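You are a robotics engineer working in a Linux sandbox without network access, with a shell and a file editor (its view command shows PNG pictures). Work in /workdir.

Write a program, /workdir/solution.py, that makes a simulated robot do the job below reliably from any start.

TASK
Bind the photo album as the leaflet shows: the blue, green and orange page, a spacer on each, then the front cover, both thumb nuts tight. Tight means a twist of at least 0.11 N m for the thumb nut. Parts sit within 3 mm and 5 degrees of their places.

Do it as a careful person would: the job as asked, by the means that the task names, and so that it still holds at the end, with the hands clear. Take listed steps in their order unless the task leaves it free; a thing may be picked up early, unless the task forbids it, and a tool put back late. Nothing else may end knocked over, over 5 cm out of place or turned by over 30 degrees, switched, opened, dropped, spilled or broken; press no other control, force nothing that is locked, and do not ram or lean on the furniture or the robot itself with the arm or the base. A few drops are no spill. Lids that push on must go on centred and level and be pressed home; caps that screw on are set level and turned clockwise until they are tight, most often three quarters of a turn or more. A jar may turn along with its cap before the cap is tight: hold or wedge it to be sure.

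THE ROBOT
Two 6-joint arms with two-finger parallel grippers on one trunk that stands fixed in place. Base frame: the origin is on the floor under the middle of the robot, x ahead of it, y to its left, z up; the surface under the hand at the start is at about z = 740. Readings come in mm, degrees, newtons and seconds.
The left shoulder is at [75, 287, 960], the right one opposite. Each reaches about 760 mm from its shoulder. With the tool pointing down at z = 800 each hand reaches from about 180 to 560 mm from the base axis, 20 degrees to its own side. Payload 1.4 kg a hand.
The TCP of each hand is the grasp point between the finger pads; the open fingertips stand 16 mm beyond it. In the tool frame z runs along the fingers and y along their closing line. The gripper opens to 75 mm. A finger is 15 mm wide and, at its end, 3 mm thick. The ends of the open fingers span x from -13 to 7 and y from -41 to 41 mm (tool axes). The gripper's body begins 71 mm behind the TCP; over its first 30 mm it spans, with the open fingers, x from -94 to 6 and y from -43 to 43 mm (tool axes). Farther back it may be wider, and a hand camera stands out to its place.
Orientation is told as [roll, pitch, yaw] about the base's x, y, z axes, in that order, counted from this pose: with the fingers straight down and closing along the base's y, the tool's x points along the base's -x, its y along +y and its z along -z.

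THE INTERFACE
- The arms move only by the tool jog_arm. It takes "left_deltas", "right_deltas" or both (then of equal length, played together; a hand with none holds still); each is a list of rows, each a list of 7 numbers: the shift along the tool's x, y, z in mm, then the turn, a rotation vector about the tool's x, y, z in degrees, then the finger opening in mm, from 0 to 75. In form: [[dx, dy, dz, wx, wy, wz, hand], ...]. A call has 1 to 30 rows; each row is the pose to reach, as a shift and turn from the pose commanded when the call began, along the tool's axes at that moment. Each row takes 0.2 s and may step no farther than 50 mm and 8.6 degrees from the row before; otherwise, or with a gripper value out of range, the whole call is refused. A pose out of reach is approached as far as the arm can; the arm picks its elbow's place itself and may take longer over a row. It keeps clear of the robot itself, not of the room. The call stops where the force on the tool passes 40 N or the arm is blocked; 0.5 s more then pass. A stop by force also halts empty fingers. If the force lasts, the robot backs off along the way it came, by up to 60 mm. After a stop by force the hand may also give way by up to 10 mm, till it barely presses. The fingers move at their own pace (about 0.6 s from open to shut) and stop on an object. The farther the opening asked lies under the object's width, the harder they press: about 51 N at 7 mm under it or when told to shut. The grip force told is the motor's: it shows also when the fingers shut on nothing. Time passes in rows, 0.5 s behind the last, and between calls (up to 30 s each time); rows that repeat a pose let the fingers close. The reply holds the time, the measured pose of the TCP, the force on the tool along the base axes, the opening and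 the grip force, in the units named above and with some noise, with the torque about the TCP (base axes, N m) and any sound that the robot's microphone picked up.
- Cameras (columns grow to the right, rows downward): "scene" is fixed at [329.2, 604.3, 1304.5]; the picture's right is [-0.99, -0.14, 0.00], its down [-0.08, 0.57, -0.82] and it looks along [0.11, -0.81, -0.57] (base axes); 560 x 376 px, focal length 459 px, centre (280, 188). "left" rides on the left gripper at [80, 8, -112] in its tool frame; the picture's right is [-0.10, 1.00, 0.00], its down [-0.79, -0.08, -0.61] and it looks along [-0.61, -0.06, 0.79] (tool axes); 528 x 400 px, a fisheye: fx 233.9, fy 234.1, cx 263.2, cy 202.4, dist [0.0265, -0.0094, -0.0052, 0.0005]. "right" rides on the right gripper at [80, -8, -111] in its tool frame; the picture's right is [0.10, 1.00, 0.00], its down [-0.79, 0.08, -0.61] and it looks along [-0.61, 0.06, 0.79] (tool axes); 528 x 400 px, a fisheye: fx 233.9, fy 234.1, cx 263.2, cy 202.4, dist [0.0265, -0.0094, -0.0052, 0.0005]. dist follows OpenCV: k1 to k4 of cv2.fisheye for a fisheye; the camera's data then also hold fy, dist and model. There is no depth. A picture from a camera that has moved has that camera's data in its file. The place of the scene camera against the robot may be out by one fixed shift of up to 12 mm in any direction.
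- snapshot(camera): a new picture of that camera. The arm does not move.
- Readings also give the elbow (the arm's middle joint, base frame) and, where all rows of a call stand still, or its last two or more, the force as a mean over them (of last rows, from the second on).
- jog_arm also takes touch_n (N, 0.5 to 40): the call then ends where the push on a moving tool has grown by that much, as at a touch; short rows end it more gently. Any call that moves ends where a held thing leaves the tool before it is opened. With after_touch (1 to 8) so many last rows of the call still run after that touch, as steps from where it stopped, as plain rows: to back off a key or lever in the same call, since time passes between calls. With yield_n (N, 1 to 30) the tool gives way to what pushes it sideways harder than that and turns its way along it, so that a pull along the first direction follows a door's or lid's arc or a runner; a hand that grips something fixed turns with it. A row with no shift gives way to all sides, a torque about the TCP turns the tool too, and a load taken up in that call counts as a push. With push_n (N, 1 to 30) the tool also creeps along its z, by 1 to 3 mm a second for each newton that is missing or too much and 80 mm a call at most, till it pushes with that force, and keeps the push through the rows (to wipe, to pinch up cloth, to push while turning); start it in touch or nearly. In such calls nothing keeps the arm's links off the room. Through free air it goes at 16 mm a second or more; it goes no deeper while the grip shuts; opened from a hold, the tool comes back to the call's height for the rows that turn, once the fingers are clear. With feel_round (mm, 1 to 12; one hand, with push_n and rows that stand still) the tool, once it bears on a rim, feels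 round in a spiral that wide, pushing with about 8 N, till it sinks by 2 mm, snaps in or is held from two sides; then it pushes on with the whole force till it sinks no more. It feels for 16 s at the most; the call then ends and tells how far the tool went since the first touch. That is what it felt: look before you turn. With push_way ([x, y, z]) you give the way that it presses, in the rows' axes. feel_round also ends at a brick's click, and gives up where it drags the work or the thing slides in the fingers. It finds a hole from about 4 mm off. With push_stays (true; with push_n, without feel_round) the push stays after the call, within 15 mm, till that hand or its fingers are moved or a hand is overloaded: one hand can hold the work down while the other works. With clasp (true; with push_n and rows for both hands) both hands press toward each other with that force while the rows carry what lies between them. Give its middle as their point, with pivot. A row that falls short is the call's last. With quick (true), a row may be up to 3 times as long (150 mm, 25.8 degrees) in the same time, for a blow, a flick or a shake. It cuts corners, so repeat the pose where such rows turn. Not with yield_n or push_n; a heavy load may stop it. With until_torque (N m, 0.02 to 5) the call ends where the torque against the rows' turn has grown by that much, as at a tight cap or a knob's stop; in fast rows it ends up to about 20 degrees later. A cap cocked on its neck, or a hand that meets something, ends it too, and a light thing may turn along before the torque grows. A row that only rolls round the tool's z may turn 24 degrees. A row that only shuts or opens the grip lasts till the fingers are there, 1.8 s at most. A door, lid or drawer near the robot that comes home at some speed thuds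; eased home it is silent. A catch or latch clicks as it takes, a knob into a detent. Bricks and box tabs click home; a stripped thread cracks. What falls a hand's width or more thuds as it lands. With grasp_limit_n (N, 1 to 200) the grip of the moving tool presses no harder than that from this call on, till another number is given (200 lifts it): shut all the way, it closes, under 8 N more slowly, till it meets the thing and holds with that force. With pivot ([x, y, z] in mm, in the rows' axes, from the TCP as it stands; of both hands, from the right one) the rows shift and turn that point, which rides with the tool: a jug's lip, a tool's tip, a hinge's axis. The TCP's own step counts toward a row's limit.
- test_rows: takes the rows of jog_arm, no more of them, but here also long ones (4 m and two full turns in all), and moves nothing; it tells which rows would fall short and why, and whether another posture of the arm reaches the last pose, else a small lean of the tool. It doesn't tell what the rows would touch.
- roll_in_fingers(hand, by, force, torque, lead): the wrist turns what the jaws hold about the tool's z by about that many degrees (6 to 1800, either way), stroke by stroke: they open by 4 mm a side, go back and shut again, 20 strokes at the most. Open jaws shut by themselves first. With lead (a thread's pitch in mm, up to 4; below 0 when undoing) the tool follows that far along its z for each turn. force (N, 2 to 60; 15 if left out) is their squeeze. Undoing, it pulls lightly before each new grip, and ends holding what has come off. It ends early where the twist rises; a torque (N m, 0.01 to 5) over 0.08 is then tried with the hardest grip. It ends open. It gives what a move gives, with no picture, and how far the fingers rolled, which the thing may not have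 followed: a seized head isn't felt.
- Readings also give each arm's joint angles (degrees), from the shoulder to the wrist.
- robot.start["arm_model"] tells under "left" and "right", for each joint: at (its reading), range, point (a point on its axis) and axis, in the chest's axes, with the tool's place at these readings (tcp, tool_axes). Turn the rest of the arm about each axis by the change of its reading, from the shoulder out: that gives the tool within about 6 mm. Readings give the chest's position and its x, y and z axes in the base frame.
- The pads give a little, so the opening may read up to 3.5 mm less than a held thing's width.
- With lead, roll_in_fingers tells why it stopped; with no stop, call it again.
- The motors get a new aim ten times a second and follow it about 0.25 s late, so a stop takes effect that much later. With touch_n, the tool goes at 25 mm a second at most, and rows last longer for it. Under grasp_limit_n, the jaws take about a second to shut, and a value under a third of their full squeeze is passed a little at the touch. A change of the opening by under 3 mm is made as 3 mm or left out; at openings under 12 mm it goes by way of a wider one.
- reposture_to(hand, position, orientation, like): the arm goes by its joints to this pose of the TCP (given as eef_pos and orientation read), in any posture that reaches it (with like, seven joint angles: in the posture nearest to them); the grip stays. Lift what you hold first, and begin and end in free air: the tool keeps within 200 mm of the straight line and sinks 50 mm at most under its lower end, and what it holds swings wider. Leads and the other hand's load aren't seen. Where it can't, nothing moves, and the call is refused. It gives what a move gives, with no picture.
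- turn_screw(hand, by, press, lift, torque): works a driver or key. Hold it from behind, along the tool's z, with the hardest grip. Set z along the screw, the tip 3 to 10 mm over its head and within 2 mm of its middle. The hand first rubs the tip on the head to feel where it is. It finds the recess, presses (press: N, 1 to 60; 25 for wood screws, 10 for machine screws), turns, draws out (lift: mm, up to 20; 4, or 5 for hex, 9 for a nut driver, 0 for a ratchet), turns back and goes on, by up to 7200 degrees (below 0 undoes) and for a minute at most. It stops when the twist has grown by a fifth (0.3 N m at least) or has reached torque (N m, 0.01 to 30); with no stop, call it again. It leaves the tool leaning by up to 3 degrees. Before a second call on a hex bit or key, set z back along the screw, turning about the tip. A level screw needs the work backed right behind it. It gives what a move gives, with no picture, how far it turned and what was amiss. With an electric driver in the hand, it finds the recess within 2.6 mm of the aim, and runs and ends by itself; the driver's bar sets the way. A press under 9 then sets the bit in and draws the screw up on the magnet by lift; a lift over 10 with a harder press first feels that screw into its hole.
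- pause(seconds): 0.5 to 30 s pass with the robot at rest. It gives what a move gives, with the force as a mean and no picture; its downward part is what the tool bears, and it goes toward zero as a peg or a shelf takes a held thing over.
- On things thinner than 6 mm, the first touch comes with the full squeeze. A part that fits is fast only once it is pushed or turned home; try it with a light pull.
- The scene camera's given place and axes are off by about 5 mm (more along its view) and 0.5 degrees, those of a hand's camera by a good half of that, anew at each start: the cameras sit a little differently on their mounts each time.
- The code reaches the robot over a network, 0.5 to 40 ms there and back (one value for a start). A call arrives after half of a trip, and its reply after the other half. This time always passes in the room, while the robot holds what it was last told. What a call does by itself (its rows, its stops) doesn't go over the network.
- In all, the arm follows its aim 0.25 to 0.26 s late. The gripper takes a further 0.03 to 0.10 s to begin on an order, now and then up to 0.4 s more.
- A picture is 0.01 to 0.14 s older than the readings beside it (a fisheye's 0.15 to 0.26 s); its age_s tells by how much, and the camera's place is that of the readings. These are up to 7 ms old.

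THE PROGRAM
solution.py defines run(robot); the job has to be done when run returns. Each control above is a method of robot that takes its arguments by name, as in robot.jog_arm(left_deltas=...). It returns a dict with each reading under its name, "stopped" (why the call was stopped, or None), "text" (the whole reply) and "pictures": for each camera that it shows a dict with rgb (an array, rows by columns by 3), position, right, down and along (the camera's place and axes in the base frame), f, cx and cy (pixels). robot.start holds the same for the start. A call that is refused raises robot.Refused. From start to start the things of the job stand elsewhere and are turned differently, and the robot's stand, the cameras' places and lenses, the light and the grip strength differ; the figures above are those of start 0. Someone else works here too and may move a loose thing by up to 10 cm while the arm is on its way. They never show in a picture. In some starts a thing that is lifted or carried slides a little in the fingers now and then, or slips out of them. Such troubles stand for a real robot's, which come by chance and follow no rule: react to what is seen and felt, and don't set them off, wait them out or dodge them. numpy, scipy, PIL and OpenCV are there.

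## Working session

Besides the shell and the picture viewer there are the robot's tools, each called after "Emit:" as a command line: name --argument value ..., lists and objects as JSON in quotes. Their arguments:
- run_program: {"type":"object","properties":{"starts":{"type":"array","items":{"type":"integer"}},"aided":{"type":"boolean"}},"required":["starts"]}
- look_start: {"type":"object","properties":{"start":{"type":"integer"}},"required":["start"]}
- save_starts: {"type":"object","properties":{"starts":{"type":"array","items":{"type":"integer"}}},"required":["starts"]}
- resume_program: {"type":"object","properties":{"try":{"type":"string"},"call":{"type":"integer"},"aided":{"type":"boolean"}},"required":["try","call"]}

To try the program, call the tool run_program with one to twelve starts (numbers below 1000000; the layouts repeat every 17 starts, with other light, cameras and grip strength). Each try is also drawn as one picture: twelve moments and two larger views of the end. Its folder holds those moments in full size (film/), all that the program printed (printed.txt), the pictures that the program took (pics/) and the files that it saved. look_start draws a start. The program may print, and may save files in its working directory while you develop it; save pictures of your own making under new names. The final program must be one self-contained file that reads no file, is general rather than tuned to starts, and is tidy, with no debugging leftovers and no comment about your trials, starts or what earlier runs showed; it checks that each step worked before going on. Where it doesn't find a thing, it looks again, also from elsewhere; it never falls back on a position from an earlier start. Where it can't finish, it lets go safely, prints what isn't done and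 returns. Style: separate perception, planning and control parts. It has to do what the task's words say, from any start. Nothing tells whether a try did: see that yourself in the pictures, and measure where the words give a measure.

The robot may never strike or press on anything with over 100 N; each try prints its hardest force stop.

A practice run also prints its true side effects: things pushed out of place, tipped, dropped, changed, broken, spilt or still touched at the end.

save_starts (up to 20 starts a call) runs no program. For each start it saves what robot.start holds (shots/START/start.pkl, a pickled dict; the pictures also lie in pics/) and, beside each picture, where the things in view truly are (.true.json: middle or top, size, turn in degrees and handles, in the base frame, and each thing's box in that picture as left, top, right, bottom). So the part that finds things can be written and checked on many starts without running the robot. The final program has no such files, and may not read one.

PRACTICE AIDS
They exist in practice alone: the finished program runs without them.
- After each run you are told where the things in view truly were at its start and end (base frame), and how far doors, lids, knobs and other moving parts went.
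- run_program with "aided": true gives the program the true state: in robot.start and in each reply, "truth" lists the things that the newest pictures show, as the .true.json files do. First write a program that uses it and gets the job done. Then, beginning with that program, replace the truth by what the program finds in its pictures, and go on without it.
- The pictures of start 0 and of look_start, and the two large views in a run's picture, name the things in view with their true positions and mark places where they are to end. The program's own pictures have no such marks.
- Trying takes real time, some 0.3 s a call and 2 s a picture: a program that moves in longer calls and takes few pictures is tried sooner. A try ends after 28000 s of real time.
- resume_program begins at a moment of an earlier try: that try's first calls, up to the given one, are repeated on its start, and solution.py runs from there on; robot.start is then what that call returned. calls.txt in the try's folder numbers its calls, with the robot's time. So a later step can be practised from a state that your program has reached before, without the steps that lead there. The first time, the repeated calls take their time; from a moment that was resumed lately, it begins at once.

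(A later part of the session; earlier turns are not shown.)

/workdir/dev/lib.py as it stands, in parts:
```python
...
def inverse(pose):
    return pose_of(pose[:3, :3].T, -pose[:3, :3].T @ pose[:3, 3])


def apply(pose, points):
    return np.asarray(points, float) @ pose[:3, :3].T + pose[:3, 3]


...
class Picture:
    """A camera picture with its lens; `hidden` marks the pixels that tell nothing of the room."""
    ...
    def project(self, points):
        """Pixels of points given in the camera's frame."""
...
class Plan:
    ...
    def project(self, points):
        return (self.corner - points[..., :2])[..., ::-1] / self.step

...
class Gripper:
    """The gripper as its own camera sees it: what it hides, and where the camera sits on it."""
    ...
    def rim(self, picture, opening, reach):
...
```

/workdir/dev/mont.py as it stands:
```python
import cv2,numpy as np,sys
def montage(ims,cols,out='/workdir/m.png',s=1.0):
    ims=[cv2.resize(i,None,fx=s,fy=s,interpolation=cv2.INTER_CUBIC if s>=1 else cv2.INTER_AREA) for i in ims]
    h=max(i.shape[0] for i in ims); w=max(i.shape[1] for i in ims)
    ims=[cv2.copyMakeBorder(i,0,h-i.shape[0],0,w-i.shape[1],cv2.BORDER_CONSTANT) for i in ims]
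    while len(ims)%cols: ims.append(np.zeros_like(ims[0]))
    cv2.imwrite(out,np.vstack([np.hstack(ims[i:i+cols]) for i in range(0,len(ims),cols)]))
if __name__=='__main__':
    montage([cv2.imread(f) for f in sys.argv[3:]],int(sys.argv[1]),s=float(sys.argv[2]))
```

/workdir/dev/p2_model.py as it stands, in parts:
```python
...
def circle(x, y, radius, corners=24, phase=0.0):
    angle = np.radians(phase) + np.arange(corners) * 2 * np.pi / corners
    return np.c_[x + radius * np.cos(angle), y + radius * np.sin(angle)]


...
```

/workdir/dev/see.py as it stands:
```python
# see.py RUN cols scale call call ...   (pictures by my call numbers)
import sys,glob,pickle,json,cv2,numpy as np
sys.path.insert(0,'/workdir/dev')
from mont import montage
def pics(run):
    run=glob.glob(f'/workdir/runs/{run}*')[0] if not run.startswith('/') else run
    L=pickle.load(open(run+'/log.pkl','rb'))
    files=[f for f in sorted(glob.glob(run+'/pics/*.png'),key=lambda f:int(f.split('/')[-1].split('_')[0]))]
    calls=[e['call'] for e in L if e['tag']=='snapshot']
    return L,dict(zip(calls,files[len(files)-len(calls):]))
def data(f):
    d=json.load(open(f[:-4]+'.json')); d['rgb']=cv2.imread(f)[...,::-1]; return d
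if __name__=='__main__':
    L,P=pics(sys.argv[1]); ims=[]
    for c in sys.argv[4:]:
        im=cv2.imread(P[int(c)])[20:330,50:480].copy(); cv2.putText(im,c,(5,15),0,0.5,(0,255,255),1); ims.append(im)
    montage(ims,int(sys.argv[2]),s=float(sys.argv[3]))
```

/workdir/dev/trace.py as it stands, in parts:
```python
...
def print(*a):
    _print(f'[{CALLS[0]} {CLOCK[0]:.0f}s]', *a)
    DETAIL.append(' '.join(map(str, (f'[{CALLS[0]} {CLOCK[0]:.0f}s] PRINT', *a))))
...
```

```bash
cd /workdir/dev; export OMP_NUM_THREADS=1 OPENBLAS_NUM_THREADS=1; cat trace.py | head -120; cat > t60.py <<'EOF'
from load import *
from see import pics,data
import sys
run=sys.argv[1]; side=sys.argv[2]; calls=[int(c) for c in sys.argv[3:]]
L,P=pics(run)
E={e['call']:e for e in L if e['tag']=='snapshot'}
print(E[calls[0]].keys())
EOF
python t60.py 029_start420 left 6 8 10
```

```text
import pickle, time, traceback
LOG = []
CALLS = [0]
CLOCK = [0.0]
TRUTH = [[]]
def trace(tag, arm, reply, **more):
    if tag in ('jog', 'snapshot'):
        CALLS[0] += 1
    entry = dict(tag=tag, call=CALLS[0], **more)
    if arm is not None:
        entry.update(side=arm.side, joints=arm.joints, aim=arm.aim, pose=arm.pose, opening=arm.opening, mount=arm.gripper.mount)
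    if reply is not None:
        entry['reply'] = {k: v for k, v in reply.items() if k not in ('pictures',)}
        CLOCK[0] = reply.get('t', 0); TRUTH[0] = reply.get('truth', [])
        if reply.get('stopped'): say('STOP', reply['stopped'], arm.pose[:3, 3])
        for line in reply.get('text', '').split('\n'):
            if 'sound' in line.lower() or 'heard' in line.lower(): say('SOUND', line)
    LOG.append(entry)
def truth_of(word):
    return [(t['centre'], t['yaw'], t['tilt']) for t in TRUTH[0] if word in t['name'] and t['centre'][2] > 770]
_print = print
DETAIL = []
def print(*a):
    _print(f'[{CALLS[0]} {CLOCK[0]:.0f}s]', *a)
    DETAIL.append(' '.join(map(str, (f'[{CALLS[0]} {CLOCK[0]:.0f}s] PRINT', *a))))
def say(*a):
    with np.printoptions(precision=2, suppress=True, linewidth=300):
        DETAIL.append(' '.join(map(str, [f'[{CALLS[0]} {CLOCK[0]:.0f}s]', *[round(float(x), 2) if isinstance(x, (float, np.floating)) else x for x in a]])))
    with open('detail.txt', 'a') as f:
        f.write('\n'.join(DETAIL) + '\n'); DETAIL.clear()
def report_look(scene, arm, fit, spreads, needed, unseen, count, support):
    shown = list(spreads)
    stats = {n: np.r_[fit.support(n), fit.resemblance(n)] for n in spreads}
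    words = ['  look', arm.side[0], 'cam', difference(fit.camera, fit.start['camera']).round(1), 'room', count, support]
    for n in shown: words += ['|', n, difference(fit.poses[n], fit.start[n]).round(1), stats[n], 'UNSEEN' if n in unseen else '']
    say(*words)
    trace('look', arm, None, poses=dict(fit.poses), before=dict(fit.start), camera=fit.camera, held=scene.held, stats=stats, needed=needed, room=(count, support))
CANDS = []
def note_candidate(name, fit, spread, score, strange):
    pose = fit.poses[name]; stats = np.r_[fit.support(name), fit.resemblance(name), strange]
    CANDS.append((name, pose, stats, spread is THREADED, fit.start[name]))
    if score > 1.15 and not QUIET[0]: say('  candidate', name, pose[:3, 3], yaw_of(pose), tilt_of(pose), stats)
QUIET = [False]
def dump():
    say('end')
    pickle.dump(LOG, open('log.pkl', 'wb'))
def checkpoint(job, left):
    state = dict(calls=CALLS[0], left=left, scene=vars(job.scene), active=job.arms.index(job.arm), turned=job.turned,
                 arms=[{**{k: v for k, v in vars(a).items() if k != 'robot'}, 'chain': vars(a.chain), 'bias': {k: v for k, v in vars(a.bias).items() if k != 'chain'}, 'gripper': vars(a.gripper)} for a in job.arms])
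    pickle.dump(state, open(f'state{CALLS[0]}.pkl', 'wb'))
    say('checkpoint')
def restore(robot, path):
    state = pickle.load(open(path, 'rb'))
    job = Job.__new__(Job); job.robot = robot; job.scene = Scene(); vars(job.scene).update(state['scene']); job.arms = []
    for s in state['arms']:
        a = Arm.__new__(Arm); a.robot = robot
        a.chain = Chain.__new__(Chain); vars(a.chain).update(s.pop('chain'))
        a.bias = Bias(a.chain); vars(a.bias).update(s.pop('bias'))
        a.gripper = Gripper(None); vars(a.gripper).update(s.pop('gripper'))
        vars(a).update(s); job.arms.append(a)
    job.arm = job.arms[state['active']]; job.turned = state['turned']; job.tried = {name: [] for name in ALBUM}; job.searches = dict.fromkeys(KIT, 0)
    CALLS[0] = state['calls']
    return job, job.steps()[-state['left']:]
[0 0s] dict_keys(['tag', 'call', 'side', 'joints', 'aim', 'pose', 'opening', 'mount'])
```

```bash
cd /workdir/dev; export OMP_NUM_THREADS=1 OPENBLAS_NUM_THREADS=1; cat > t60.py <<'EOF'
from load import *
from see import pics,data
import sys
run=sys.argv[1]; calls=[int(c) for c in sys.argv[2:]]
L,P=pics(run)
E={e['call']:e for e in L if e['tag']=='snapshot'}
mount=[e for e in L if e.get('side')==E[calls[0]]['side']][-1]['mount']
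g=Gripper(mount)
ims=[]
for c in calls:
    pic=Picture(data(P[c])); s=4
    im=cv2.resize(pic.rgb[...,::-1].astype(np.uint8),None,fx=s,fy=s,interpolation=cv2.INTER_CUBIC)
    _,pts,pix,nor,w=g.rim(pic,E[c]['opening'],2)
    u=pic.project(apply(inverse(mount),pts))
    for a,b,ww in zip(u,pix,w):
        m=np.linalg.norm(a-b)
        col=(255,0,255) if ww==0 else (0,255,0) if m<0.7 else (0,0,255)
        cv2.circle(im,tuple(np.round(((a+.5)*s-.5)*16).astype(int)),20,col,-1,cv2.LINE_AA,4)
    ims.append(im[130*s:290*s,110*s:420*s])
    print(c,E[c]['opening'],pic.f if hasattr(pic,'f') else '')
cv2.imwrite('/workdir/m.png',np.vstack(ims))
EOF
python t60.py 029_start420 6 8 10
```

```text
[0 0s] 6 75.0 
[0 0s] 8 39.9 
[0 0s] 10 20.1 
```

View /workdir/m.png

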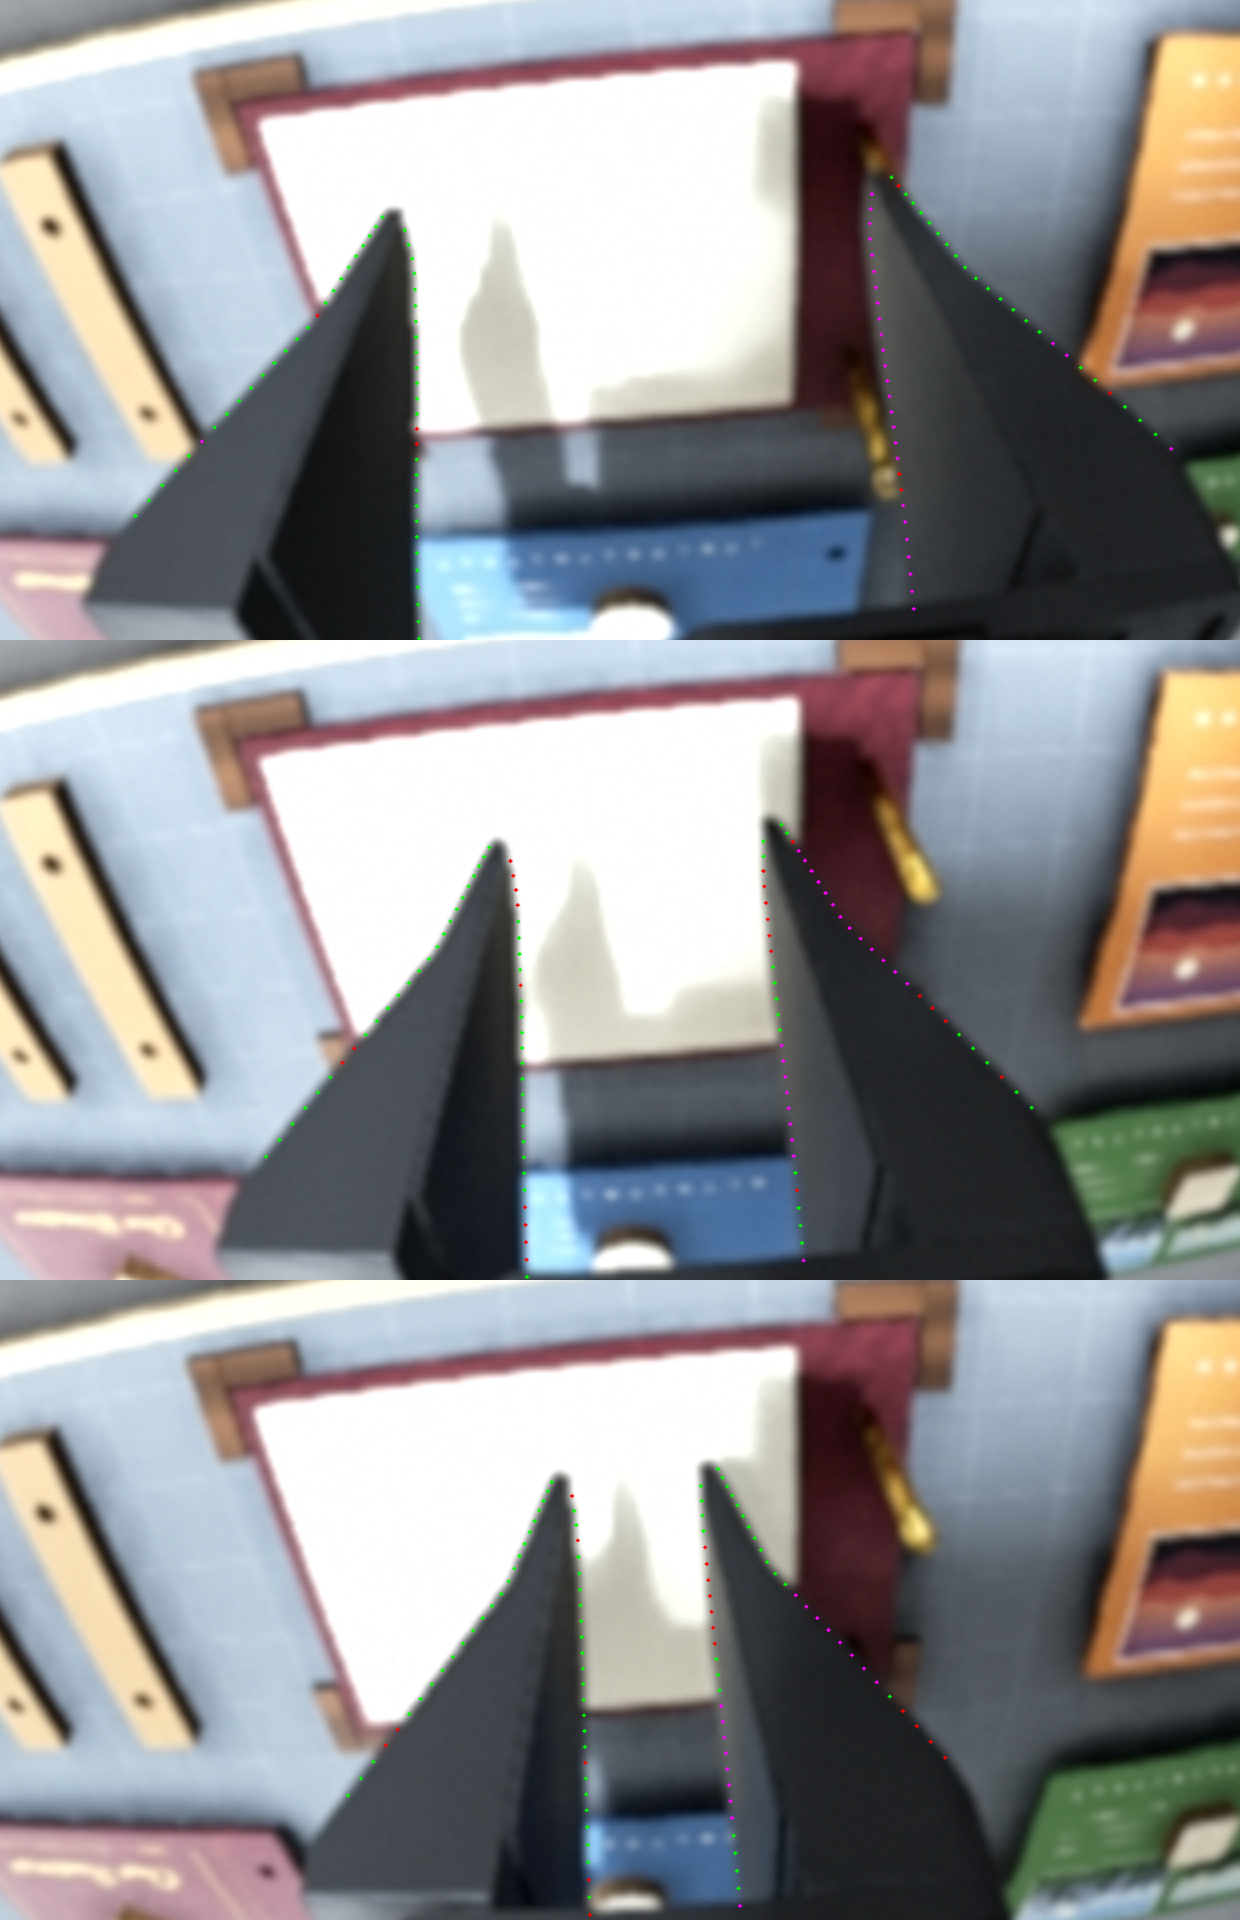

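```bash
cd /workdir; cat dev/p4_kin.py; sed -n '/put on spacer1/,$p' runs/029_start422/detail.txt | grep -v candidate | head -110 | cut -c1-230
```

```text
# ======================================================================
# Planning: the arm's kinematics
# ======================================================================

class Chain:
    """The six moving joints of an arm. For its clearance the hand counts as a few balls (tool frame)."""
    HAND, BALL_RADIUS = ((80, 0, -112), (-75, 0, -90), (0, 41, -90), (0, -41, -90), (0, 22, 0), (0, -22, 0)), 19.0
    TRUNK_EDGE, SHOULDER_RADIUS = (170.0, 850.0), 62.0

    def __init__(self, model, chest):
        self.used = [k for k, axis in enumerate(model['axis']) if np.any(axis)]
        self.zero = np.array(model['at'])[self.used]
        self.low, self.high = np.array(model['range'])[self.used].T
        self.points = apply(chest, np.array(model['point'])[self.used])
        axes = np.array(model['axis'])[self.used] @ chest[:3, :3].T
        self.axes = axes / np.linalg.norm(axes, axis=1, keepdims=True)
        self.tool = chest @ pose_of(Rotation.from_matrix(np.array(model['tool_axes']).T).as_matrix(), model['tcp'])

    def unfold(self, joints):
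        """The tool's pose and its Jacobian (mm and degrees per degree)."""
        turns = Rotation.from_rotvec(self.axes * (joints - self.zero)[:, None], degrees=True).as_matrix()
        carried, points, axes = np.eye(4), [], []
        for point, axis, rotation in zip(self.points, self.axes, turns):
            points.append(apply(carried, point))
            axes.append(carried[:3, :3] @ axis)
            carried = carried @ pose_of(rotation, point - rotation @ point)
        tool = carried @ self.tool
        return tool, np.vstack([np.radians(np.cross(axes, tool[:3, 3] - points)).T, np.transpose(axes)])

    def forward(self, joints):
        return self.unfold(joints)[0]

    def clearance(self, joints):
        """How far the hand keeps from the robot's trunk and from the arm's own shoulder."""
        balls = apply(self.forward(joints), self.HAND)
        to_trunk = np.linalg.norm(np.maximum(balls[:, ::2] - self.TRUNK_EDGE, 0), axis=1)
        to_shoulder = np.linalg.norm((balls - self.points[0])[:, :2], axis=1) - self.SHOULDER_RADIUS
        return min(*to_trunk, *to_shoulder) - self.BALL_RADIUS

    def solve(self, target, joints):
        """The joint angles for a pose, sought from `joints` on; None where it is out of reach."""
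        weight = np.array([1, 1, 1, 3, 3, 3.0])
        for _ in range(40):
            tool, jacobian = self.unfold(joints)
            error = difference(target, tool) * weight
            if np.abs(error).max() < 0.005:
                return joints
            jacobian = jacobian * weight[:, None]
            step = np.linalg.solve(jacobian.T @ jacobian + 1e-3 * np.eye(6), jacobian.T @ error)
            joints = joints + step * min(1.0, 20 / np.abs(step).max())
        return None


class Bias:
    """What lies between the joints' readings and the tool's true pose, learnt from the hand's camera:
    an offset of each joint, a shift of the whole arm, and the rest that the last picture left."""
    PRIOR = np.array([2, 2, 2, 2, 2, 4, 14, 14, 3.0]) ** -2.0
    NOISE = np.array([1.5, 1.5, 1.5, 0.3, 0.3, 0.3])

    def __init__(self, chain):
        self.chain, self.views = chain, []
        self.offsets, self.shift, self.rest = np.zeros(6), np.zeros(3), np.zeros(6)

    def true_pose(self, joints):
        return nudged(shifted(self.chain.forward(joints + self.offsets), *self.shift), self.rest)

    def joints_for(self, pose, near):
        joints = self.chain.solve(shifted(nudged(pose, -self.rest), *-self.shift), near + self.offsets)
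        return None if joints is None else joints - self.offsets

    def knows(self, joints):
        """Whether the last picture was taken near this posture."""
        return bool(self.views) and np.abs(self.views[-1][0] - joints).max() < 12

    def learn(self, joints, camera, mount):
        self.views = [view for view in self.views if np.abs(view[0] - joints).max() > 6] + [(joints, camera)]
        for _ in range(2):
            information, pull = np.diag(self.PRIOR), -self.PRIOR * np.r_[self.offsets, self.shift]
            for angles, seen in self.views:
                tool, jacobian = self.chain.unfold(angles + self.offsets)
                jacobian = np.c_[jacobian, np.eye(6, 3)] / self.NOISE[:, None]
                information += jacobian.T @ jacobian
                pull += jacobian.T @ (difference(seen @ inverse(mount), shifted(tool, *self.shift)) / self.NOISE)
            step = np.linalg.solve(information, pull)
            self.offsets, self.shift = self.offsets + step[:6], self.shift + step[6:]
        self.rest = np.zeros(6)
        self.rest = difference(camera @ inverse(mount), self.true_pose(joints))

    def strain(self, pose):
        """How awkward a pose is for the arm; infinite where it is out of reach or nearly so."""
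        joints = self.joints_for(pose, self.chain.zero)
        if joints is None:
            return np.inf
        margin = np.minimum(joints - self.chain.low, self.chain.high - joints).min()
        elbow, clearance = joints[2], self.chain.clearance(joints)
        if margin < 7 or elbow < 36 or clearance < 8:
            return np.inf
        return np.sum(np.maximum(0, ((75 - elbow) / 20, (25 - margin) / 12, (25 - clearance) / 10)) ** 2)


[51 90s] ===== put on spacer1
[51 90s] carry right 0.55 direct [315.19  98.49 756.  ] 0.66 lean 7.0 heading 0.71 0.66
[53 101s]     settled [-0.05  0.44  0.16 -0.   -0.07  0.08] sag [-0.02  0.18  0.06 -0.   -0.03  0.03] [-0.3  0.2  0. ]
[54 101s]   look r cam [ 1.1  1.   1.8  0.7 -0.7  0.1] room 1288 0.61 | spacer1 [-0.   1.1 -0.  -0.  -0.  -0.5] [106.     0.05  -0.01   0.07] UNSEEN
[54 101s]   look r cam [ 1.2  1.   1.8  0.7 -0.7  0.1] room 1283 0.62 | spacer1 [-5.2 -7.  -0.   0.  -0.  -1.7] [91.    0.12  0.05  0.24] UNSEEN
[54 101s] PRINT Trying to put on spacer1: spacer1 is not where it should be
[57 106s] ===== put on spacer1
[59 108s]   look r cam [-0.5  0.5 -0.4 -0.2  0.4 -0.3] room 1393 0.65
[59 108s] found spacer1 [365.16 -61.74 748.98] 2.89 0.33 moved [47.8  38.71 -0.03 -0.01 -0.33  2.18]
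[59 108s] carry left 20.97 direct [315.19  98.49 756.  ] 0.66 lean 7.0 heading 2.89 0.66
[62 130s]     settled [-0.   -0.5   0.62 -0.57 -0.02 -0.15] sag [ 0.03 -0.28  0.69 -0.65  0.04  0.04] [-0.7 -1.4  0.6]
[63 130s]   look l cam [ 0.4 -0.1 -0.4  0.2  0.1 -0.1] room 1082 0.61 | spacer1 [ 0.6  0.2 -0.   0.  -0.   0.1] [99.    0.73  0.95  0.87] 
[63 130s] grasp miss [-0.01 -0.38  0.89 -0.14 -0.24 -0.26]
[64 134s]     settled [ 0.14 -0.24 -0.37  0.66  0.21  0.2 ] sag [ 0.14 -0.47  0.39 -0.12  0.21  0.2 ] [0.1 0.1 3. ]
[65 134s]   look l cam [ 0.3 -0.2  0.1  0.1  0.   0.1] room 952 0.61 | spacer1 [ 0.2  0.  -0.1  0.   0.   0.1] [86.    0.76  0.95  0.91] 
[65 134s] grasp miss [-0.38 -0.55  3.44  0.21 -0.08  0.09]
[66 138s]     settled [-0.09 -0.1  -0.56  0.53 -0.38 -0.34] sag [ 0.1  -0.51  0.17  0.09  0.06  0.07] [-0.3  0.2  3.4]
[67 138s]   look l cam [-0.5 -0.   0.4  0.   0.  -0.1] room 938 0.61 | spacer1 [-0.   0.  -0.1  0.   0.  -0. ] [82.    0.76  0.95  0.91] 
[67 138s] grasp miss [ 0.18 -1.04  3.59 -0.3   0.2  -0.29]
[68 143s]     settled [-0.08 -0.2  -0.47  0.45 -0.33  0.04] sag [ 0.07 -0.59 -0.02  0.27 -0.07  0.08] [-0.4 -1.4  3.1]
[69 143s]   look l cam [ 0.2 -0.  -0.3 -0.  -0.1  0. ] room 926 0.62 | spacer1 [-0.   0.  -0.1  0.   0.   0.1] [80.    0.77  0.95  0.91] 
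[69 143s] grasp miss [ 1.15 -1.41  3.58 -0.42 -0.    0.02]
[70 147s]     settled [-0.04 -0.52  0.16  0.02  0.08 -0.  ] sag [ 0.05 -0.8   0.04  0.28 -0.04  0.08] [-1.9  0.4  3.7]
[71 147s]   look l cam [ 0.2 -0.3  0.1 -0.   0.   0. ] room 937 0.61 | spacer1 [-0.1 -0.1 -0.1  0.   0.  -0.1] [86.    0.75  0.95  0.91] 
[71 147s] grasp miss [ 1.22 -0.38  3.54 -0.21 -0.29  0.13]
[71 147s] PRINT Trying to put on spacer1: the fingers do not get round spacer1
[74 152s] ===== put on spacer1
[74 152s] carry right 22.62 direct [315.19  98.49 756.  ] 0.66 lean 7.0 heading 2.98 0.66
[77 164s]     settled [ 0.12 -0.35  0.49 -0.41  0.03  0.06] sag [ 0.03  0.04  0.26 -0.17 -0.02  0.05] [-0.9  0.3  0.2]
[78 164s]   look r cam [ 0.7 -1.6  0.   0.   0.3  0.2] room 1282 0.62 | spacer1 [-0.1  0.1 -0.1 -0.   0.   0. ] [102.     0.73   0.95   0.89] 
[78 164s] grasp miss [-0.64 -1.05 -0.09  0.16  0.07  0.28]
[79 168s]     settled [-0.02 -0.51  0.06  0.11 -0.06  0.08] sag [ 0.02 -0.17  0.28 -0.12 -0.04  0.09] [-0.7 -0.6  2.9]
[80 168s]   look r cam [ 0.7 -0.6  0.6  0.1  0.   0. ] room 1052 0.62 | spacer1 [ 0.3 -0.3 -0.1 -0.   0.  -0.1] [85.    0.77  0.95  0.93] 
[80 168s] grasp miss [ 0.97  0.48  3.59  0.34 -0.2   0.03]
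[81 173s]     settled [ 0.06 -0.53 -0.19  0.31 -0.02 -0.06] sag [ 0.04 -0.38  0.21  0.   -0.04  0.06] [-1.4  0.4  3.6]
[82 173s]   look r cam [-0.1  0.3 -0.4 -0.  -0.  -0. ] room 1051 0.62 | spacer1 [-0.  -0.1 -0.1 -0.   0.  -0. ] [80.    0.77  0.95  0.93] 
[82 173s] grasp miss [ 1.01  1.61  3.63  0.22 -0.31  0.1 ]
[83 177s]     settled [ 0.07 -0.39 -0.3   0.36 -0.08  0.28] sag [ 0.07 -0.53  0.09  0.15 -0.08  0.17] [-0.7  0.   3.6]
[84 177s]   look r cam [ 0.1 -0.1  0.2  0.1  0.   0. ] room 1027 0.61 | spacer1 [ 0.1  0.1 -0.1 -0.   0.  -0. ] [80.    0.76  0.95  0.93] 
[84 177s] grasp miss [ 0.97  1.92  3.63  0.36 -0.17 -0.1 ]
[85 181s] PRINT Trying to put on spacer1: the right hand has come down on something
[88 186s] ===== put on spacer1
[88 186s] carry left 22.67 direct [315.19  98.49 756.  ] 0.66 lean 14.0 heading 2.85 0.66
[91 199s]     settled [ 0.06  0.98 -0.08 -0.32  0.14  0.18] sag [ 0.1  -0.02 -0.02  0.03  0.07  0.23] [ 0.1 -0.2 -0.7]
[92 199s]   look l cam [-0.4  0.6 -0.4  0.   0.1 -0.1] room 1036 0.6 | spacer1 [ 0.1  0.2 -0.1 -0.   0.  -0. ] [100.     0.68   0.95   0.87] 
[92 199s] grasp miss [-1.48  0.86 -7.94  0.52  0.38  0.03]
[93 203s]     settled [-0.11 -0.16  0.56 -0.53 -0.15 -0.24] sag [ 0.06 -0.08  0.2  -0.19  0.01  0.13] [-1.   0.9  0. ]
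[94 203s]   look l cam [-0.2 -0.2 -0.2  0.  -0.  -0. ] room 1115 0.6 | spacer1 [-0.3 -0.1 -0.1 -0.   0.  -0.1] [100.     0.66   0.95   0.85] 
[94 203s] grasp miss [ 0.16  0.71 -1.2  -0.12  0.01 -0.06]
[95 207s]     settled [ 0.02 -0.34 -0.16  0.36  0.13 -0.04] sag [ 0.07 -0.22  0.14 -0.04  0.06  0.12] [-1.5 -0.2  3.3]
[96 207s]   look l cam [ 0.3 -0.1  0.1  0.   0.   0. ] room 945 0.62 | spacer1 [-0.1 -0.  -0.1  0.   0.   0.2] [85.    0.71  0.95  0.9 ] 
[96 207s] grasp miss [ 0.88 -0.16  3.43  0.02 -0.18 -0.18]
[97 211s] PRINT Trying to put on spacer1: the left hand has come down on something
[100 217s] ===== put on spacer1
[100 217s] carry right 24.16 direct [315.19  98.49 756.  ] 0.66 lean 0.0 heading 2.92 0.66
[103 229s]     settled [0.04 0.27 0.13 0.04 0.06 0.16] sag [0.01 0.11 0.05 0.02 0.02 0.06] [-0.4 -0.2  0.8]
[104 229s]   look r cam [ 0.   0.5 -0.2 -0.  -0.1 -0.2] room 1300 0.64 | spacer1 [ 0.   0.2 -0.1 -0.   0.   0.1] [106.     0.76   0.94   0.93] 
[104 229s] grasp miss [-1.31 -0.81 -2.19 -0.33  0.24 -0.43]
[105 233s]     settled [ 0.09 -0.4  -0.2   0.43 -0.    0.32] sag [ 0.05 -0.05 -0.03  0.19  0.02  0.19] [ 0.3 -0.1  2.9]
[106 233s]   look r cam [ 0.3 -0.2  0.3 -0.   0.1  0.1] room 1097 0.61 | spacer1 [-0.3 -0.2 -0.  -0.  -0.  -0.2] [84.    0.77  0.94  0.92] 
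[106 233s] grasp miss [ 0.71  1.33  3.58  0.09 -0.04  0.04]
[107 237s]     settled [-0.15 -0.66  0.32 -0.16 -0.5   0.  ] sag [-0.07 -0.58  0.23  0.06 -0.38  0.19] [-0.2 -0.4  3.7]
[108 237s]   look r cam [-0.  -0.2  0.1  0.1 -0.  -0. ] room 1109 0.62 | spacer1 [ 0. -0. -0. -0. -0.  0.] [88.    0.78  0.94  0.92] 
[108 237s] grasp miss [ 0.42  0.79  3.42  0.76 -0.13 -0.22]
[109 241s]     settled [-0.03 -0.28 -0.32  0.65 -0.34 -0.21] sag [-0.1  -0.81 -0.03  0.58 -0.65  0.03] [-1.2 -0.9  3.2]
[110 241s]   look r cam [-0.5  0.8 -0.1 -0.3 -0.4  0. ] room 1096 0.62 | spacer1 [-0. -0. -0. -0.  0. -0.] [87.    0.77  0.94  0.92] 
[110 241s] grasp miss [ 0.02  0.98  3.61 -0.05 -0.11  0.25]
[111 245s] PRINT Trying to put on spacer1: the right hand has come down on something
[114 250s] ===== put on spacer1
[114 250s] carry left 24.33 direct [315.19  98.49 756.  ] 0.66 lean 7.0 heading 2.84 0.66
[117 262s]     settled [-0.08  0.01  0.34 -0.24 -0.19  0.24] sag [-0.03  0.01  0.14 -0.09 -0.08  0.1 ] [-0.8  0.9  0. ]
[118 262s]   look l cam [-0.1  0.1 -0.1 -0.  -0.1 -0. ] room 1077 0.6 | spacer1 [ 0.3  0.2 -0.   0.  -0.   0.1] [101.     0.71   0.95   0.88] 
[118 262s] grasp miss [-0.79  0.31 -1.48 -0.11  0.13  0.19]
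[119 267s]     settled [ 0.05 -0.45  0.09 -0.15 -0.07 -0.3 ] sag [-0.01 -0.17  0.17 -0.15 -0.1  -0.02] [-0.8  0.5  0.7]
[120 267s]   look l cam [ 0.4 -0.2  0.4 -0.1  0.   0.1] room 928 0.62 | spacer1 [ 0.2 -0.  -0.1  0.   0.   0.1] [80.    0.77  0.95  0.92] 
[120 267s] grasp miss [ 0.79 -1.58  3.56 -0.44 -0.28 -0.39]
[121 271s]     settled [ 0.1  -0.39 -0.1   0.24  0.26  0.14] sag [ 0.03 -0.33  0.13 -0.06 -0.    0.03] [-0.8 -0.3  1.3]
[122 271s]   look l cam [ 0.1 -0.2  0.   0.   0.  -0. ] room 937 0.61 | spacer1 [-0.  -0.  -0.1  0.   0.  -0.1] [85.    0.73  0.95  0.91] 
[122 271s] grasp miss [ 0.45 -0.95  3.42  0.   -0.31  0.11]
[123 275s]     settled [-0.1  -0.29 -0.22  0.33 -0.12  0.1 ] sag [-0.01 -0.44  0.05  0.07 -0.05  0.07] [-1.3  1.5  3.5]
[124 275s]   look l cam [ 0.1  0.5  0.3  0.   0.  -0.1] room 941 0.61 | spacer1 [-0.   0.  -0.1  0.   0.  -0.1] [87.    0.71  0.95  0.9 ] 
[124 275s] grasp miss [ 1.    0.03  3.48 -0.21 -0.03  0.19]
[125 280s]     settled [ 0.19 -0.29 -0.35  0.27  0.36  0.26] sag [ 0.07 -0.56 -0.09  0.18  0.1   0.18] [-0.1 -0.6  2.6]
[126 280s]   look l cam [-0.1 -0.2 -0.1  0.   0.   0.1] room 931 0.61 | spacer1 [-0.   0.  -0.1 -0.   0.   0.1] [80.    0.78  0.95  0.92] 
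[126 280s] grasp miss [ 0.78 -1.95  3.51 -0.05 -0.51  0.11]
[126 280s] PRINT Trying to put on spacer1: the fingers do not get round spacer1
[129 285s] ===== put on spacer1
[129 285s] carry right 25.4 direct [315.19  98.49 756.  ] 0.66 lean 14.0 heading 2.96 0.66
[132 297s]     settled [ 0.11  0.03  0.19 -0.24  0.09  0.21] sag [ 0.04  0.01  0.08 -0.09  0.04  0.08] [0.1 0.  1. ]
[133 297s]   look r cam [-0.5 -0.7  0.1  0.1  0.4  0.2] room 1267 0.62 | spacer1 [ 0.1 -0.1 -0.1 -0.   0.  -0.2] [93.    0.79  0.95  0.9 ] 
[133 297s] grasp miss [-1.91  0.1  -1.55  0.11  0.34  0.24]
[134 301s]     settled [ 0.11 -0.71  0.18  0.13  0.08  0.12] sag [ 0.13 -0.56  0.22  0.01  0.1   0.18] [-1.1  0.8  2.8]
[135 301s]   look r cam [ 0.2 -0.5 -0.2  0.  -0.  -0. ] room 1023 0.6 | spacer1 [-0.1 -0.2 -0.1 -0.   0.   0. ] [83.    0.75  0.95  0.92] 
[135 301s] grasp miss [ 0.43  0.57  3.6   0.24 -0.38 -0.07]
[136 305s] PRINT Trying to put on spacer1: the right hand has come down on something
[139 310s] ===== put on spacer1
[139 310s] carry left 26.07 direct [315.19  98.49 756.  ] 0.66 lean 14.0 heading 2.81 0.66
[142 322s]     settled [-0.03  0.46  0.65 -0.68 -0.17 -0.05] sag [ 0.04 -0.19  0.43 -0.36 -0.04  0.13] [-0.7 -0.2  0.6]
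[143 322s]   look l cam [-0.3  0.  -0.3 -0.   0.1 -0.1] room 1059 0.59 | spacer1 [ 0.   0.3 -0.1 -0.   0.  -0.1] [100.     0.64   0.95   0.86] 
[143 322s] grasp miss [-2.06  1.17 -6.7   0.22  0.46 -0.05]
[144 327s]     settled [ 0.05  0.2  -0.25  0.11  0.24  0.14] sag [ 0.06 -0.11  0.33 -0.32  0.06  0.19] [-0.1  0.2 -0.6]
[145 327s]   look l cam [-0.3  0.3 -0.1 -0.  -0.  -0.1] room 1112 0.6 | spacer1 [ 0.  -0.  -0.1 -0.   0.   0. ] [99.    0.69  0.95  0.85] 
[145 327s] grasp miss [ 0.21 -0.06 -0.52  0.14 -0.18  0.04]
[146 331s]     settled [-0.08 -0.4  -0.06  0.19  0.03 -0.12] sag [ 0.03 -0.27  0.31 -0.24  0.07  0.14] [-1.3  0.   3.2]
[147 331s]   look l cam [ 0.3 -0.   0.2 -0.   0.1  0. ] room 938 0.61 | spacer1 [-0.1  0.  -0.1  0.   0.   0.1] [86.    0.68  0.95  0.9 ] 
[147 331s] grasp miss [ 1.55 -0.07  3.51 -0.16 -0.15 -0.07]
[148 335s]     settled [ 0.08 -0.09 -0.67  0.62  0.2  -0.07] sag [ 0.1  -0.34 -0.23  0.26  0.23  0.08] [-0.2  0.1  3.7]
[149 335s]   look l cam [ 0.1  0.1 -0.1 -0.  -0.1  0. ] room 950 0.61 | spacer1 [ 0.1  0.1 -0.   0.  -0.   0.1] [81.    0.71  0.95  0.91] 
[149 335s] grasp miss [ 1.21 -1.16  3.47  0.02 -0.34 -0.19]
[150 339s] PRINT Trying to put on spacer1: the left hand has come down on something
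```

```bash
cd /workdir/dev; export OMP_NUM_THREADS=1 OPENBLAS_NUM_THREADS=1; python see.py 029_start422 2 2 59 63 65 80; cat p2_model.py
```

```text
# ======================================================================
# The kit: shapes and colours. A part's frame lies in the middle of its
# underside, x away from the robot and y towards the bound edge.
# ======================================================================

TABLE_Z, MAT_Z = 740.0, 749.0
POST_X = 33.0
POST_TOP = 52.0
THREAD_START = 4.0  # above the front cover; a nut slides down that far
NUT_RUN = 2060.0  # degrees in which it goes on from there to the cover
THICKNESS = {'back': 4, 'blue': 3, 'green': 3, 'orange': 3, 'front': 4, 'spacer': 9, 'nut': 12}
SIZE = {'back': (110, 150), 'blue': (106, 146), 'green': (106, 146), 'orange': (106, 146), 'front': (110, 150),
        'spacer': (106, 18), 'nut': (20, 20)}
BOARD_SIZE = (290, 620)
RACKS, RACK_HEIGHT = ((78, 10), (78, 215), (-72, 215), (78, -180)), 7.0

MAT, GRID, RIM, TABLE = (112, 118, 132), (134, 140, 152), (220, 195, 150), (85, 83, 83)
MAROON, CREAM, WOOD = (115, 35, 45), (245, 242, 228), (195, 155, 105)
BLOCK, BRASS, DULL_BRASS, GOLD = (120, 82, 60), (175, 125, 30), (110, 75, 15), (220, 185, 100)
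KNOB, WHITE, DARK = (220, 210, 198), (235, 232, 228), (22, 18, 18)
BLUE, GREEN, ORANGE = (58, 112, 178), (78, 145, 70), (205, 120, 48)


def rectangle(x, y, size_x, size_y):
    return np.array([(-1, -1), (1, -1), (1, 1), (-1, 1)]) * (size_x / 2, size_y / 2) + (x, y)


def circle(x, y, radius, corners=24, phase=0.0):
    angle = np.radians(phase) + np.arange(corners) * 2 * np.pi / corners
    return np.c_[x + radius * np.cos(angle), y + radius * np.sin(angle)]


def rounded_square(x, y, side, radius):
    arc = circle(0, 0, radius)
    signs = [(1, 1), (-1, 1), (-1, -1), (1, -1)]
    return np.vstack([np.roll(arc, -6 * k, 0)[:7] + np.multiply(s, side / 2 - radius) + (x, y)
                      for k, s in enumerate(signs)])


def heart(x, y, width):
    t = np.linspace(0, 2 * np.pi, 40, endpoint=False)
    up = 13 * np.cos(t) - 5 * np.cos(2 * t) - 2 * np.cos(3 * t) - np.cos(4 * t)
    return np.c_[up, 16 * np.sin(t) ** 3] * width / 32 + (x, y)


def along_outline(outline, spacing, offset):
    """Points along a closed outline, about `spacing` apart, with their directions."""
    points, directions = [], []
    for a, b in zip(outline, np.roll(outline, -1, 0)):
        length = np.linalg.norm(b - a)
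        count = max(1, round(length / spacing))
        points.append(a + np.outer((np.arange(count) + offset) / count, b - a))
        directions.append(np.tile((b - a) / length, (count, 1)))
    return np.vstack(points), np.vstack(directions)


class Shape:
    """A solid as a pile of flat painted faces, with sample points on the edges worth tracking.

    A sample is `fine` if a blurred picture does not show it, and `shiny` if its colours cannot be foretold.
    `wall` is the height of a plain side that drops from it, or (below zero) rises from it."""
    SAMPLE = np.dtype([('point', float, 3), ('tangent', float, 3), ('length', float), ('paint', int),
                       ('fine', bool), ('shiny', bool), ('wall', float)])

    def __init__(self):
        self.faces, self.paint_of, self.colours, self.heights = [], [], [], []
        self.samples = np.zeros(0, self.SAMPLE)

    def paint(self, outline, levels, colour):
        corners = along_outline(outline, 8.0, 0.0)[0]
        self.faces += [np.c_[corners, np.full(len(corners), z)] for z in levels]
        self.paint_of += [len(self.colours)] * len(levels)
        self.colours.append(colour)
        self.heights.append(max(levels))

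    def track(self, points, tangents, **marks):
        samples = np.zeros(len(points), self.SAMPLE)
        for field, value in dict(marks, point=points, tangent=tangents, paint=len(self.colours) - 1).items():
            samples[field] = value
        self.samples = np.r_[self.samples, samples]

    def track_outline(self, outline, z, spacing, **marks):
        points, tangents = along_outline(outline, spacing, 0.5)
        every = max(1, round(spacing / np.linalg.norm(np.diff(points, axis=0), axis=1).mean()))
        self.track(np.insert(points, 2, z, 1)[::every], np.insert(tangents, 2, 0, 1)[::every], length=spacing, **marks)

    def face(self, outline, z, colour, spacing=None, **marks):
        self.paint(outline, [z], colour)
        if spacing:
            self.track_outline(outline, z, spacing, **marks)

    def sides(self, outline, foot, top, colour):
        self.paint(outline, np.linspace(foot, top - 0.01, int(np.ceil((top - foot) / 1.5)) + 1), colour)

    def prism(self, outline, foot, top, colour, spacing, side=None, **marks):
        self.sides(outline, foot, top, np.multiply(colour, 0.8) if side is None else side)
        if spacing and side is None:
            self.track_outline(outline, foot, spacing, wall=foot - top, fine=True)
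        self.face(outline, top, colour, spacing, wall=top - foot if side is None else 0, **marks)

    def rod(self, outline, foot, top, colour, spacing):
        """An upright piece of bright metal, known by its flanks."""
        self.sides(outline, foot, top, colour)
        points = [(x, y, z) for x, y in outline for z in np.arange(foot + spacing / 2, top, spacing)]
        self.track(points, (0, 0, 1), length=spacing, fine=True, shiny=True)


def board_shape():
    shape = Shape()
    shape.sides(rectangle(0, 0, *BOARD_SIZE), -9, -1, np.multiply(RIM, 0.8))
    shape.face(rectangle(0, 0, *BOARD_SIZE), -1, RIM, spacing=6, wall=8)
    shape.face(rectangle(0, 0, 278, 608), 0, MAT, spacing=6)
    for k in range(-5, 6):
        shape.face(rectangle(25.4 * k, 0, 0.6, 606), 0.01, GRID, spacing=16, fine=True)
    for k in range(-11, 12):
        shape.face(rectangle(0, 25.4 * k, 276, 0.6), 0.01, GRID, spacing=16, fine=True)
    for sx in (-1, 1):
        for sy in (-1, 1):
            corner = np.array([(37.5, 75.5), (55.5, 75.5), (55.5, 57.5), (63.5, 57.5), (63.5, 83.5), (37.5, 83.5)])
            shape.prism(corner * (sx, sy) + (-70, 10), 0, 3, BLOCK, spacing=4, fine=True)
    for x, y in RACKS:
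        for offset in (40, -45):
            shape.prism(rectangle(x, y + offset, 70, 8), 0, RACK_HEIGHT, BLOCK, spacing=4, fine=True)
    return shape


def back_shape():
    shape = Shape()
    shape.prism(rectangle(0, 0, 110, 150), 0, 4, MAROON, spacing=None)
    shape.face(rectangle(0, -11, 100.6, 118.8), 4.02, CREAM, spacing=4)
    for x in (-POST_X, POST_X):
        shape.rod(circle(x, 64, 2.4, 12), 4, 43, DULL_BRASS, spacing=4)
        shape.rod(circle(x, 64, 2.0, 12), 43, POST_TOP - 0.5, GOLD, spacing=2)
        shape.track_outline(circle(x, 64, 2.0, 12), POST_TOP - 0.5, 1.0, fine=True, shiny=True)
    return shape


def page_shape(colour, photos, knob):
    shape = Shape()
    shape.prism(rectangle(0, 0, 106, 146), 0, 3, colour, spacing=4)
    for x in (-POST_X, POST_X):
        shape.face(circle(x, 64, 3.0), 3.02, DARK, spacing=1.5, fine=True)
    for y in np.linspace(38.1, -61.6, 14):
        shape.face(circle(-42.55, y + 0.08, 1.4, 12), 3.02, WHITE, spacing=2.2, fine=True)
    for x in (-10.6, -19.2, -27.8):
        shape.face(rectangle(x, -42.4, 1.0, 38.5), 3.02, WHITE, spacing=8, fine=True)
    for x, y, size_x, size_y, tint in ((26.5, 24, 34.2, 40.1, photos[0]), (26, -34.2, 44.2, 62.3, photos[1])):
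        shape.face(rectangle(x, y, size_x, size_y), 3.02, WHITE, spacing=6, fine=True)
        shape.face(rectangle(x, y, size_x - 2, size_y - 2), 3.04, tint)
    shape.prism(knob, 3, 12, KNOB, side=(140, 105, 70), spacing=3)
    return shape


def front_shape():
    shape = Shape()
    shape.prism(rectangle(0, 0, 110, 150), 0, 4, MAROON, spacing=4)
    for x in (-POST_X, POST_X):
        shape.face(circle(x, 64, 3.0), 4.02, DARK, spacing=1.5, fine=True)
    shape.face(rectangle(-0.05, -13.65, 93.5, 108.8), 4.2, GOLD, spacing=4, fine=True)
    shape.face(rectangle(-0.05, -13.65, 91.5, 106.8), 4.22, MAROON)
    shape.prism(heart(8.5, -8, 38), 4, 15, (225, 190, 145), side=(130, 90, 50), spacing=3)
    return shape


def spacer_shape():
    shape = Shape()
    shape.prism(rectangle(0, 0, 106, 18), 0, 9, WOOD, spacing=3)
    for x in (-POST_X, POST_X):
        shape.face(circle(x, 0, 3.0), 9.02, DARK, spacing=1.5, fine=True)
    return shape


def nut_shape():
    shape = Shape()
    shape.sides(circle(0, 0, 6), 0, 3, DULL_BRASS)
    shape.sides(circle(0, 0, 10), 3, 12, DULL_BRASS)
    shape.track_outline(circle(0, 0, 10), 3, 2.5, shiny=True)
    shape.face(circle(0, 0, 10), 12, BRASS, spacing=2.5, shiny=True)
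    shape.face(circle(0, 0, 2.5), 12.02, DARK, spacing=1.3, fine=True, shiny=True)
    return shape


SHAPES = {
    'board': board_shape(), 'back': back_shape(), 'front': front_shape(),
    'blue': page_shape(BLUE, ((90, 120, 135), (160, 200, 215)), circle(-12, -4, 13)),
    'green': page_shape(GREEN, ((80, 95, 80), (100, 125, 125)), rounded_square(-12, -4, 24.5, 4)),
    'orange': page_shape(ORANGE, ((130, 170, 110), (95, 45, 55)), circle(-12, -4, 15, 6, 30)),
    'spacer': spacer_shape(), 'nut': nut_shape(),
}

# Where the kit is laid out on the board, in the board's frame.
KIT = {
    'board': (0, 0, 0), 'back': (-70, 10, 0), 'blue': (78, 10, 7), 'green': (78, 215, 7), 'orange': (-72, 215, 7),
    'front': (78, -180, 7), 'spacer1': (-70, -125, 0), 'spacer2': (-70, -175, 0), 'spacer3': (-70, -225, 0),
    'nut1': (-105, -285, 0), 'nut2': (-45, -285, 0),
}

# Where each part belongs, in the back cover's frame and in the order of work.
ALBUM = {
    'blue': (0, 0, 4), 'spacer1': (0, 64, 7), 'green': (0, 0, 16), 'spacer2': (0, 64, 19), 'orange': (0, 0, 28),
    'spacer3': (0, 64, 31), 'front': (0, 0, 40), 'nut1': (-POST_X, 64, 44), 'nut2': (POST_X, 64, 44),
}
POSTS = np.array([(-POST_X, 64, 0), (POST_X, 64, 0)])
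HOLES = {'blue': POSTS, 'green': POSTS, 'orange': POSTS, 'front': POSTS,
         'spacer': POSTS - (0, 64, 0), 'nut': np.zeros((1, 3))}


def kind_of(name):
    return name.rstrip('123')


def footprint(kind, margin=0.0):
    """Points that cover a part's underside and a margin round it."""
    x, y = (np.linspace(-half, half, int(half / 1.5) + 2) for half in np.divide(SIZE[kind], 2) + margin)
    return np.array([(a, b, 0) for a in x for b in y])


def hole_misses(kind, pose, target):
    """From where a part's holes would be at the target to where they are, whichever way round is nearer."""
    holes, wanted = apply(pose, HOLES[kind]), apply(target, HOLES[kind])
    ways = (holes - wanted, holes[::-1] - wanted) if kind == 'spacer' else (holes - wanted,)
    return min(ways, key=np.linalg.norm)
```

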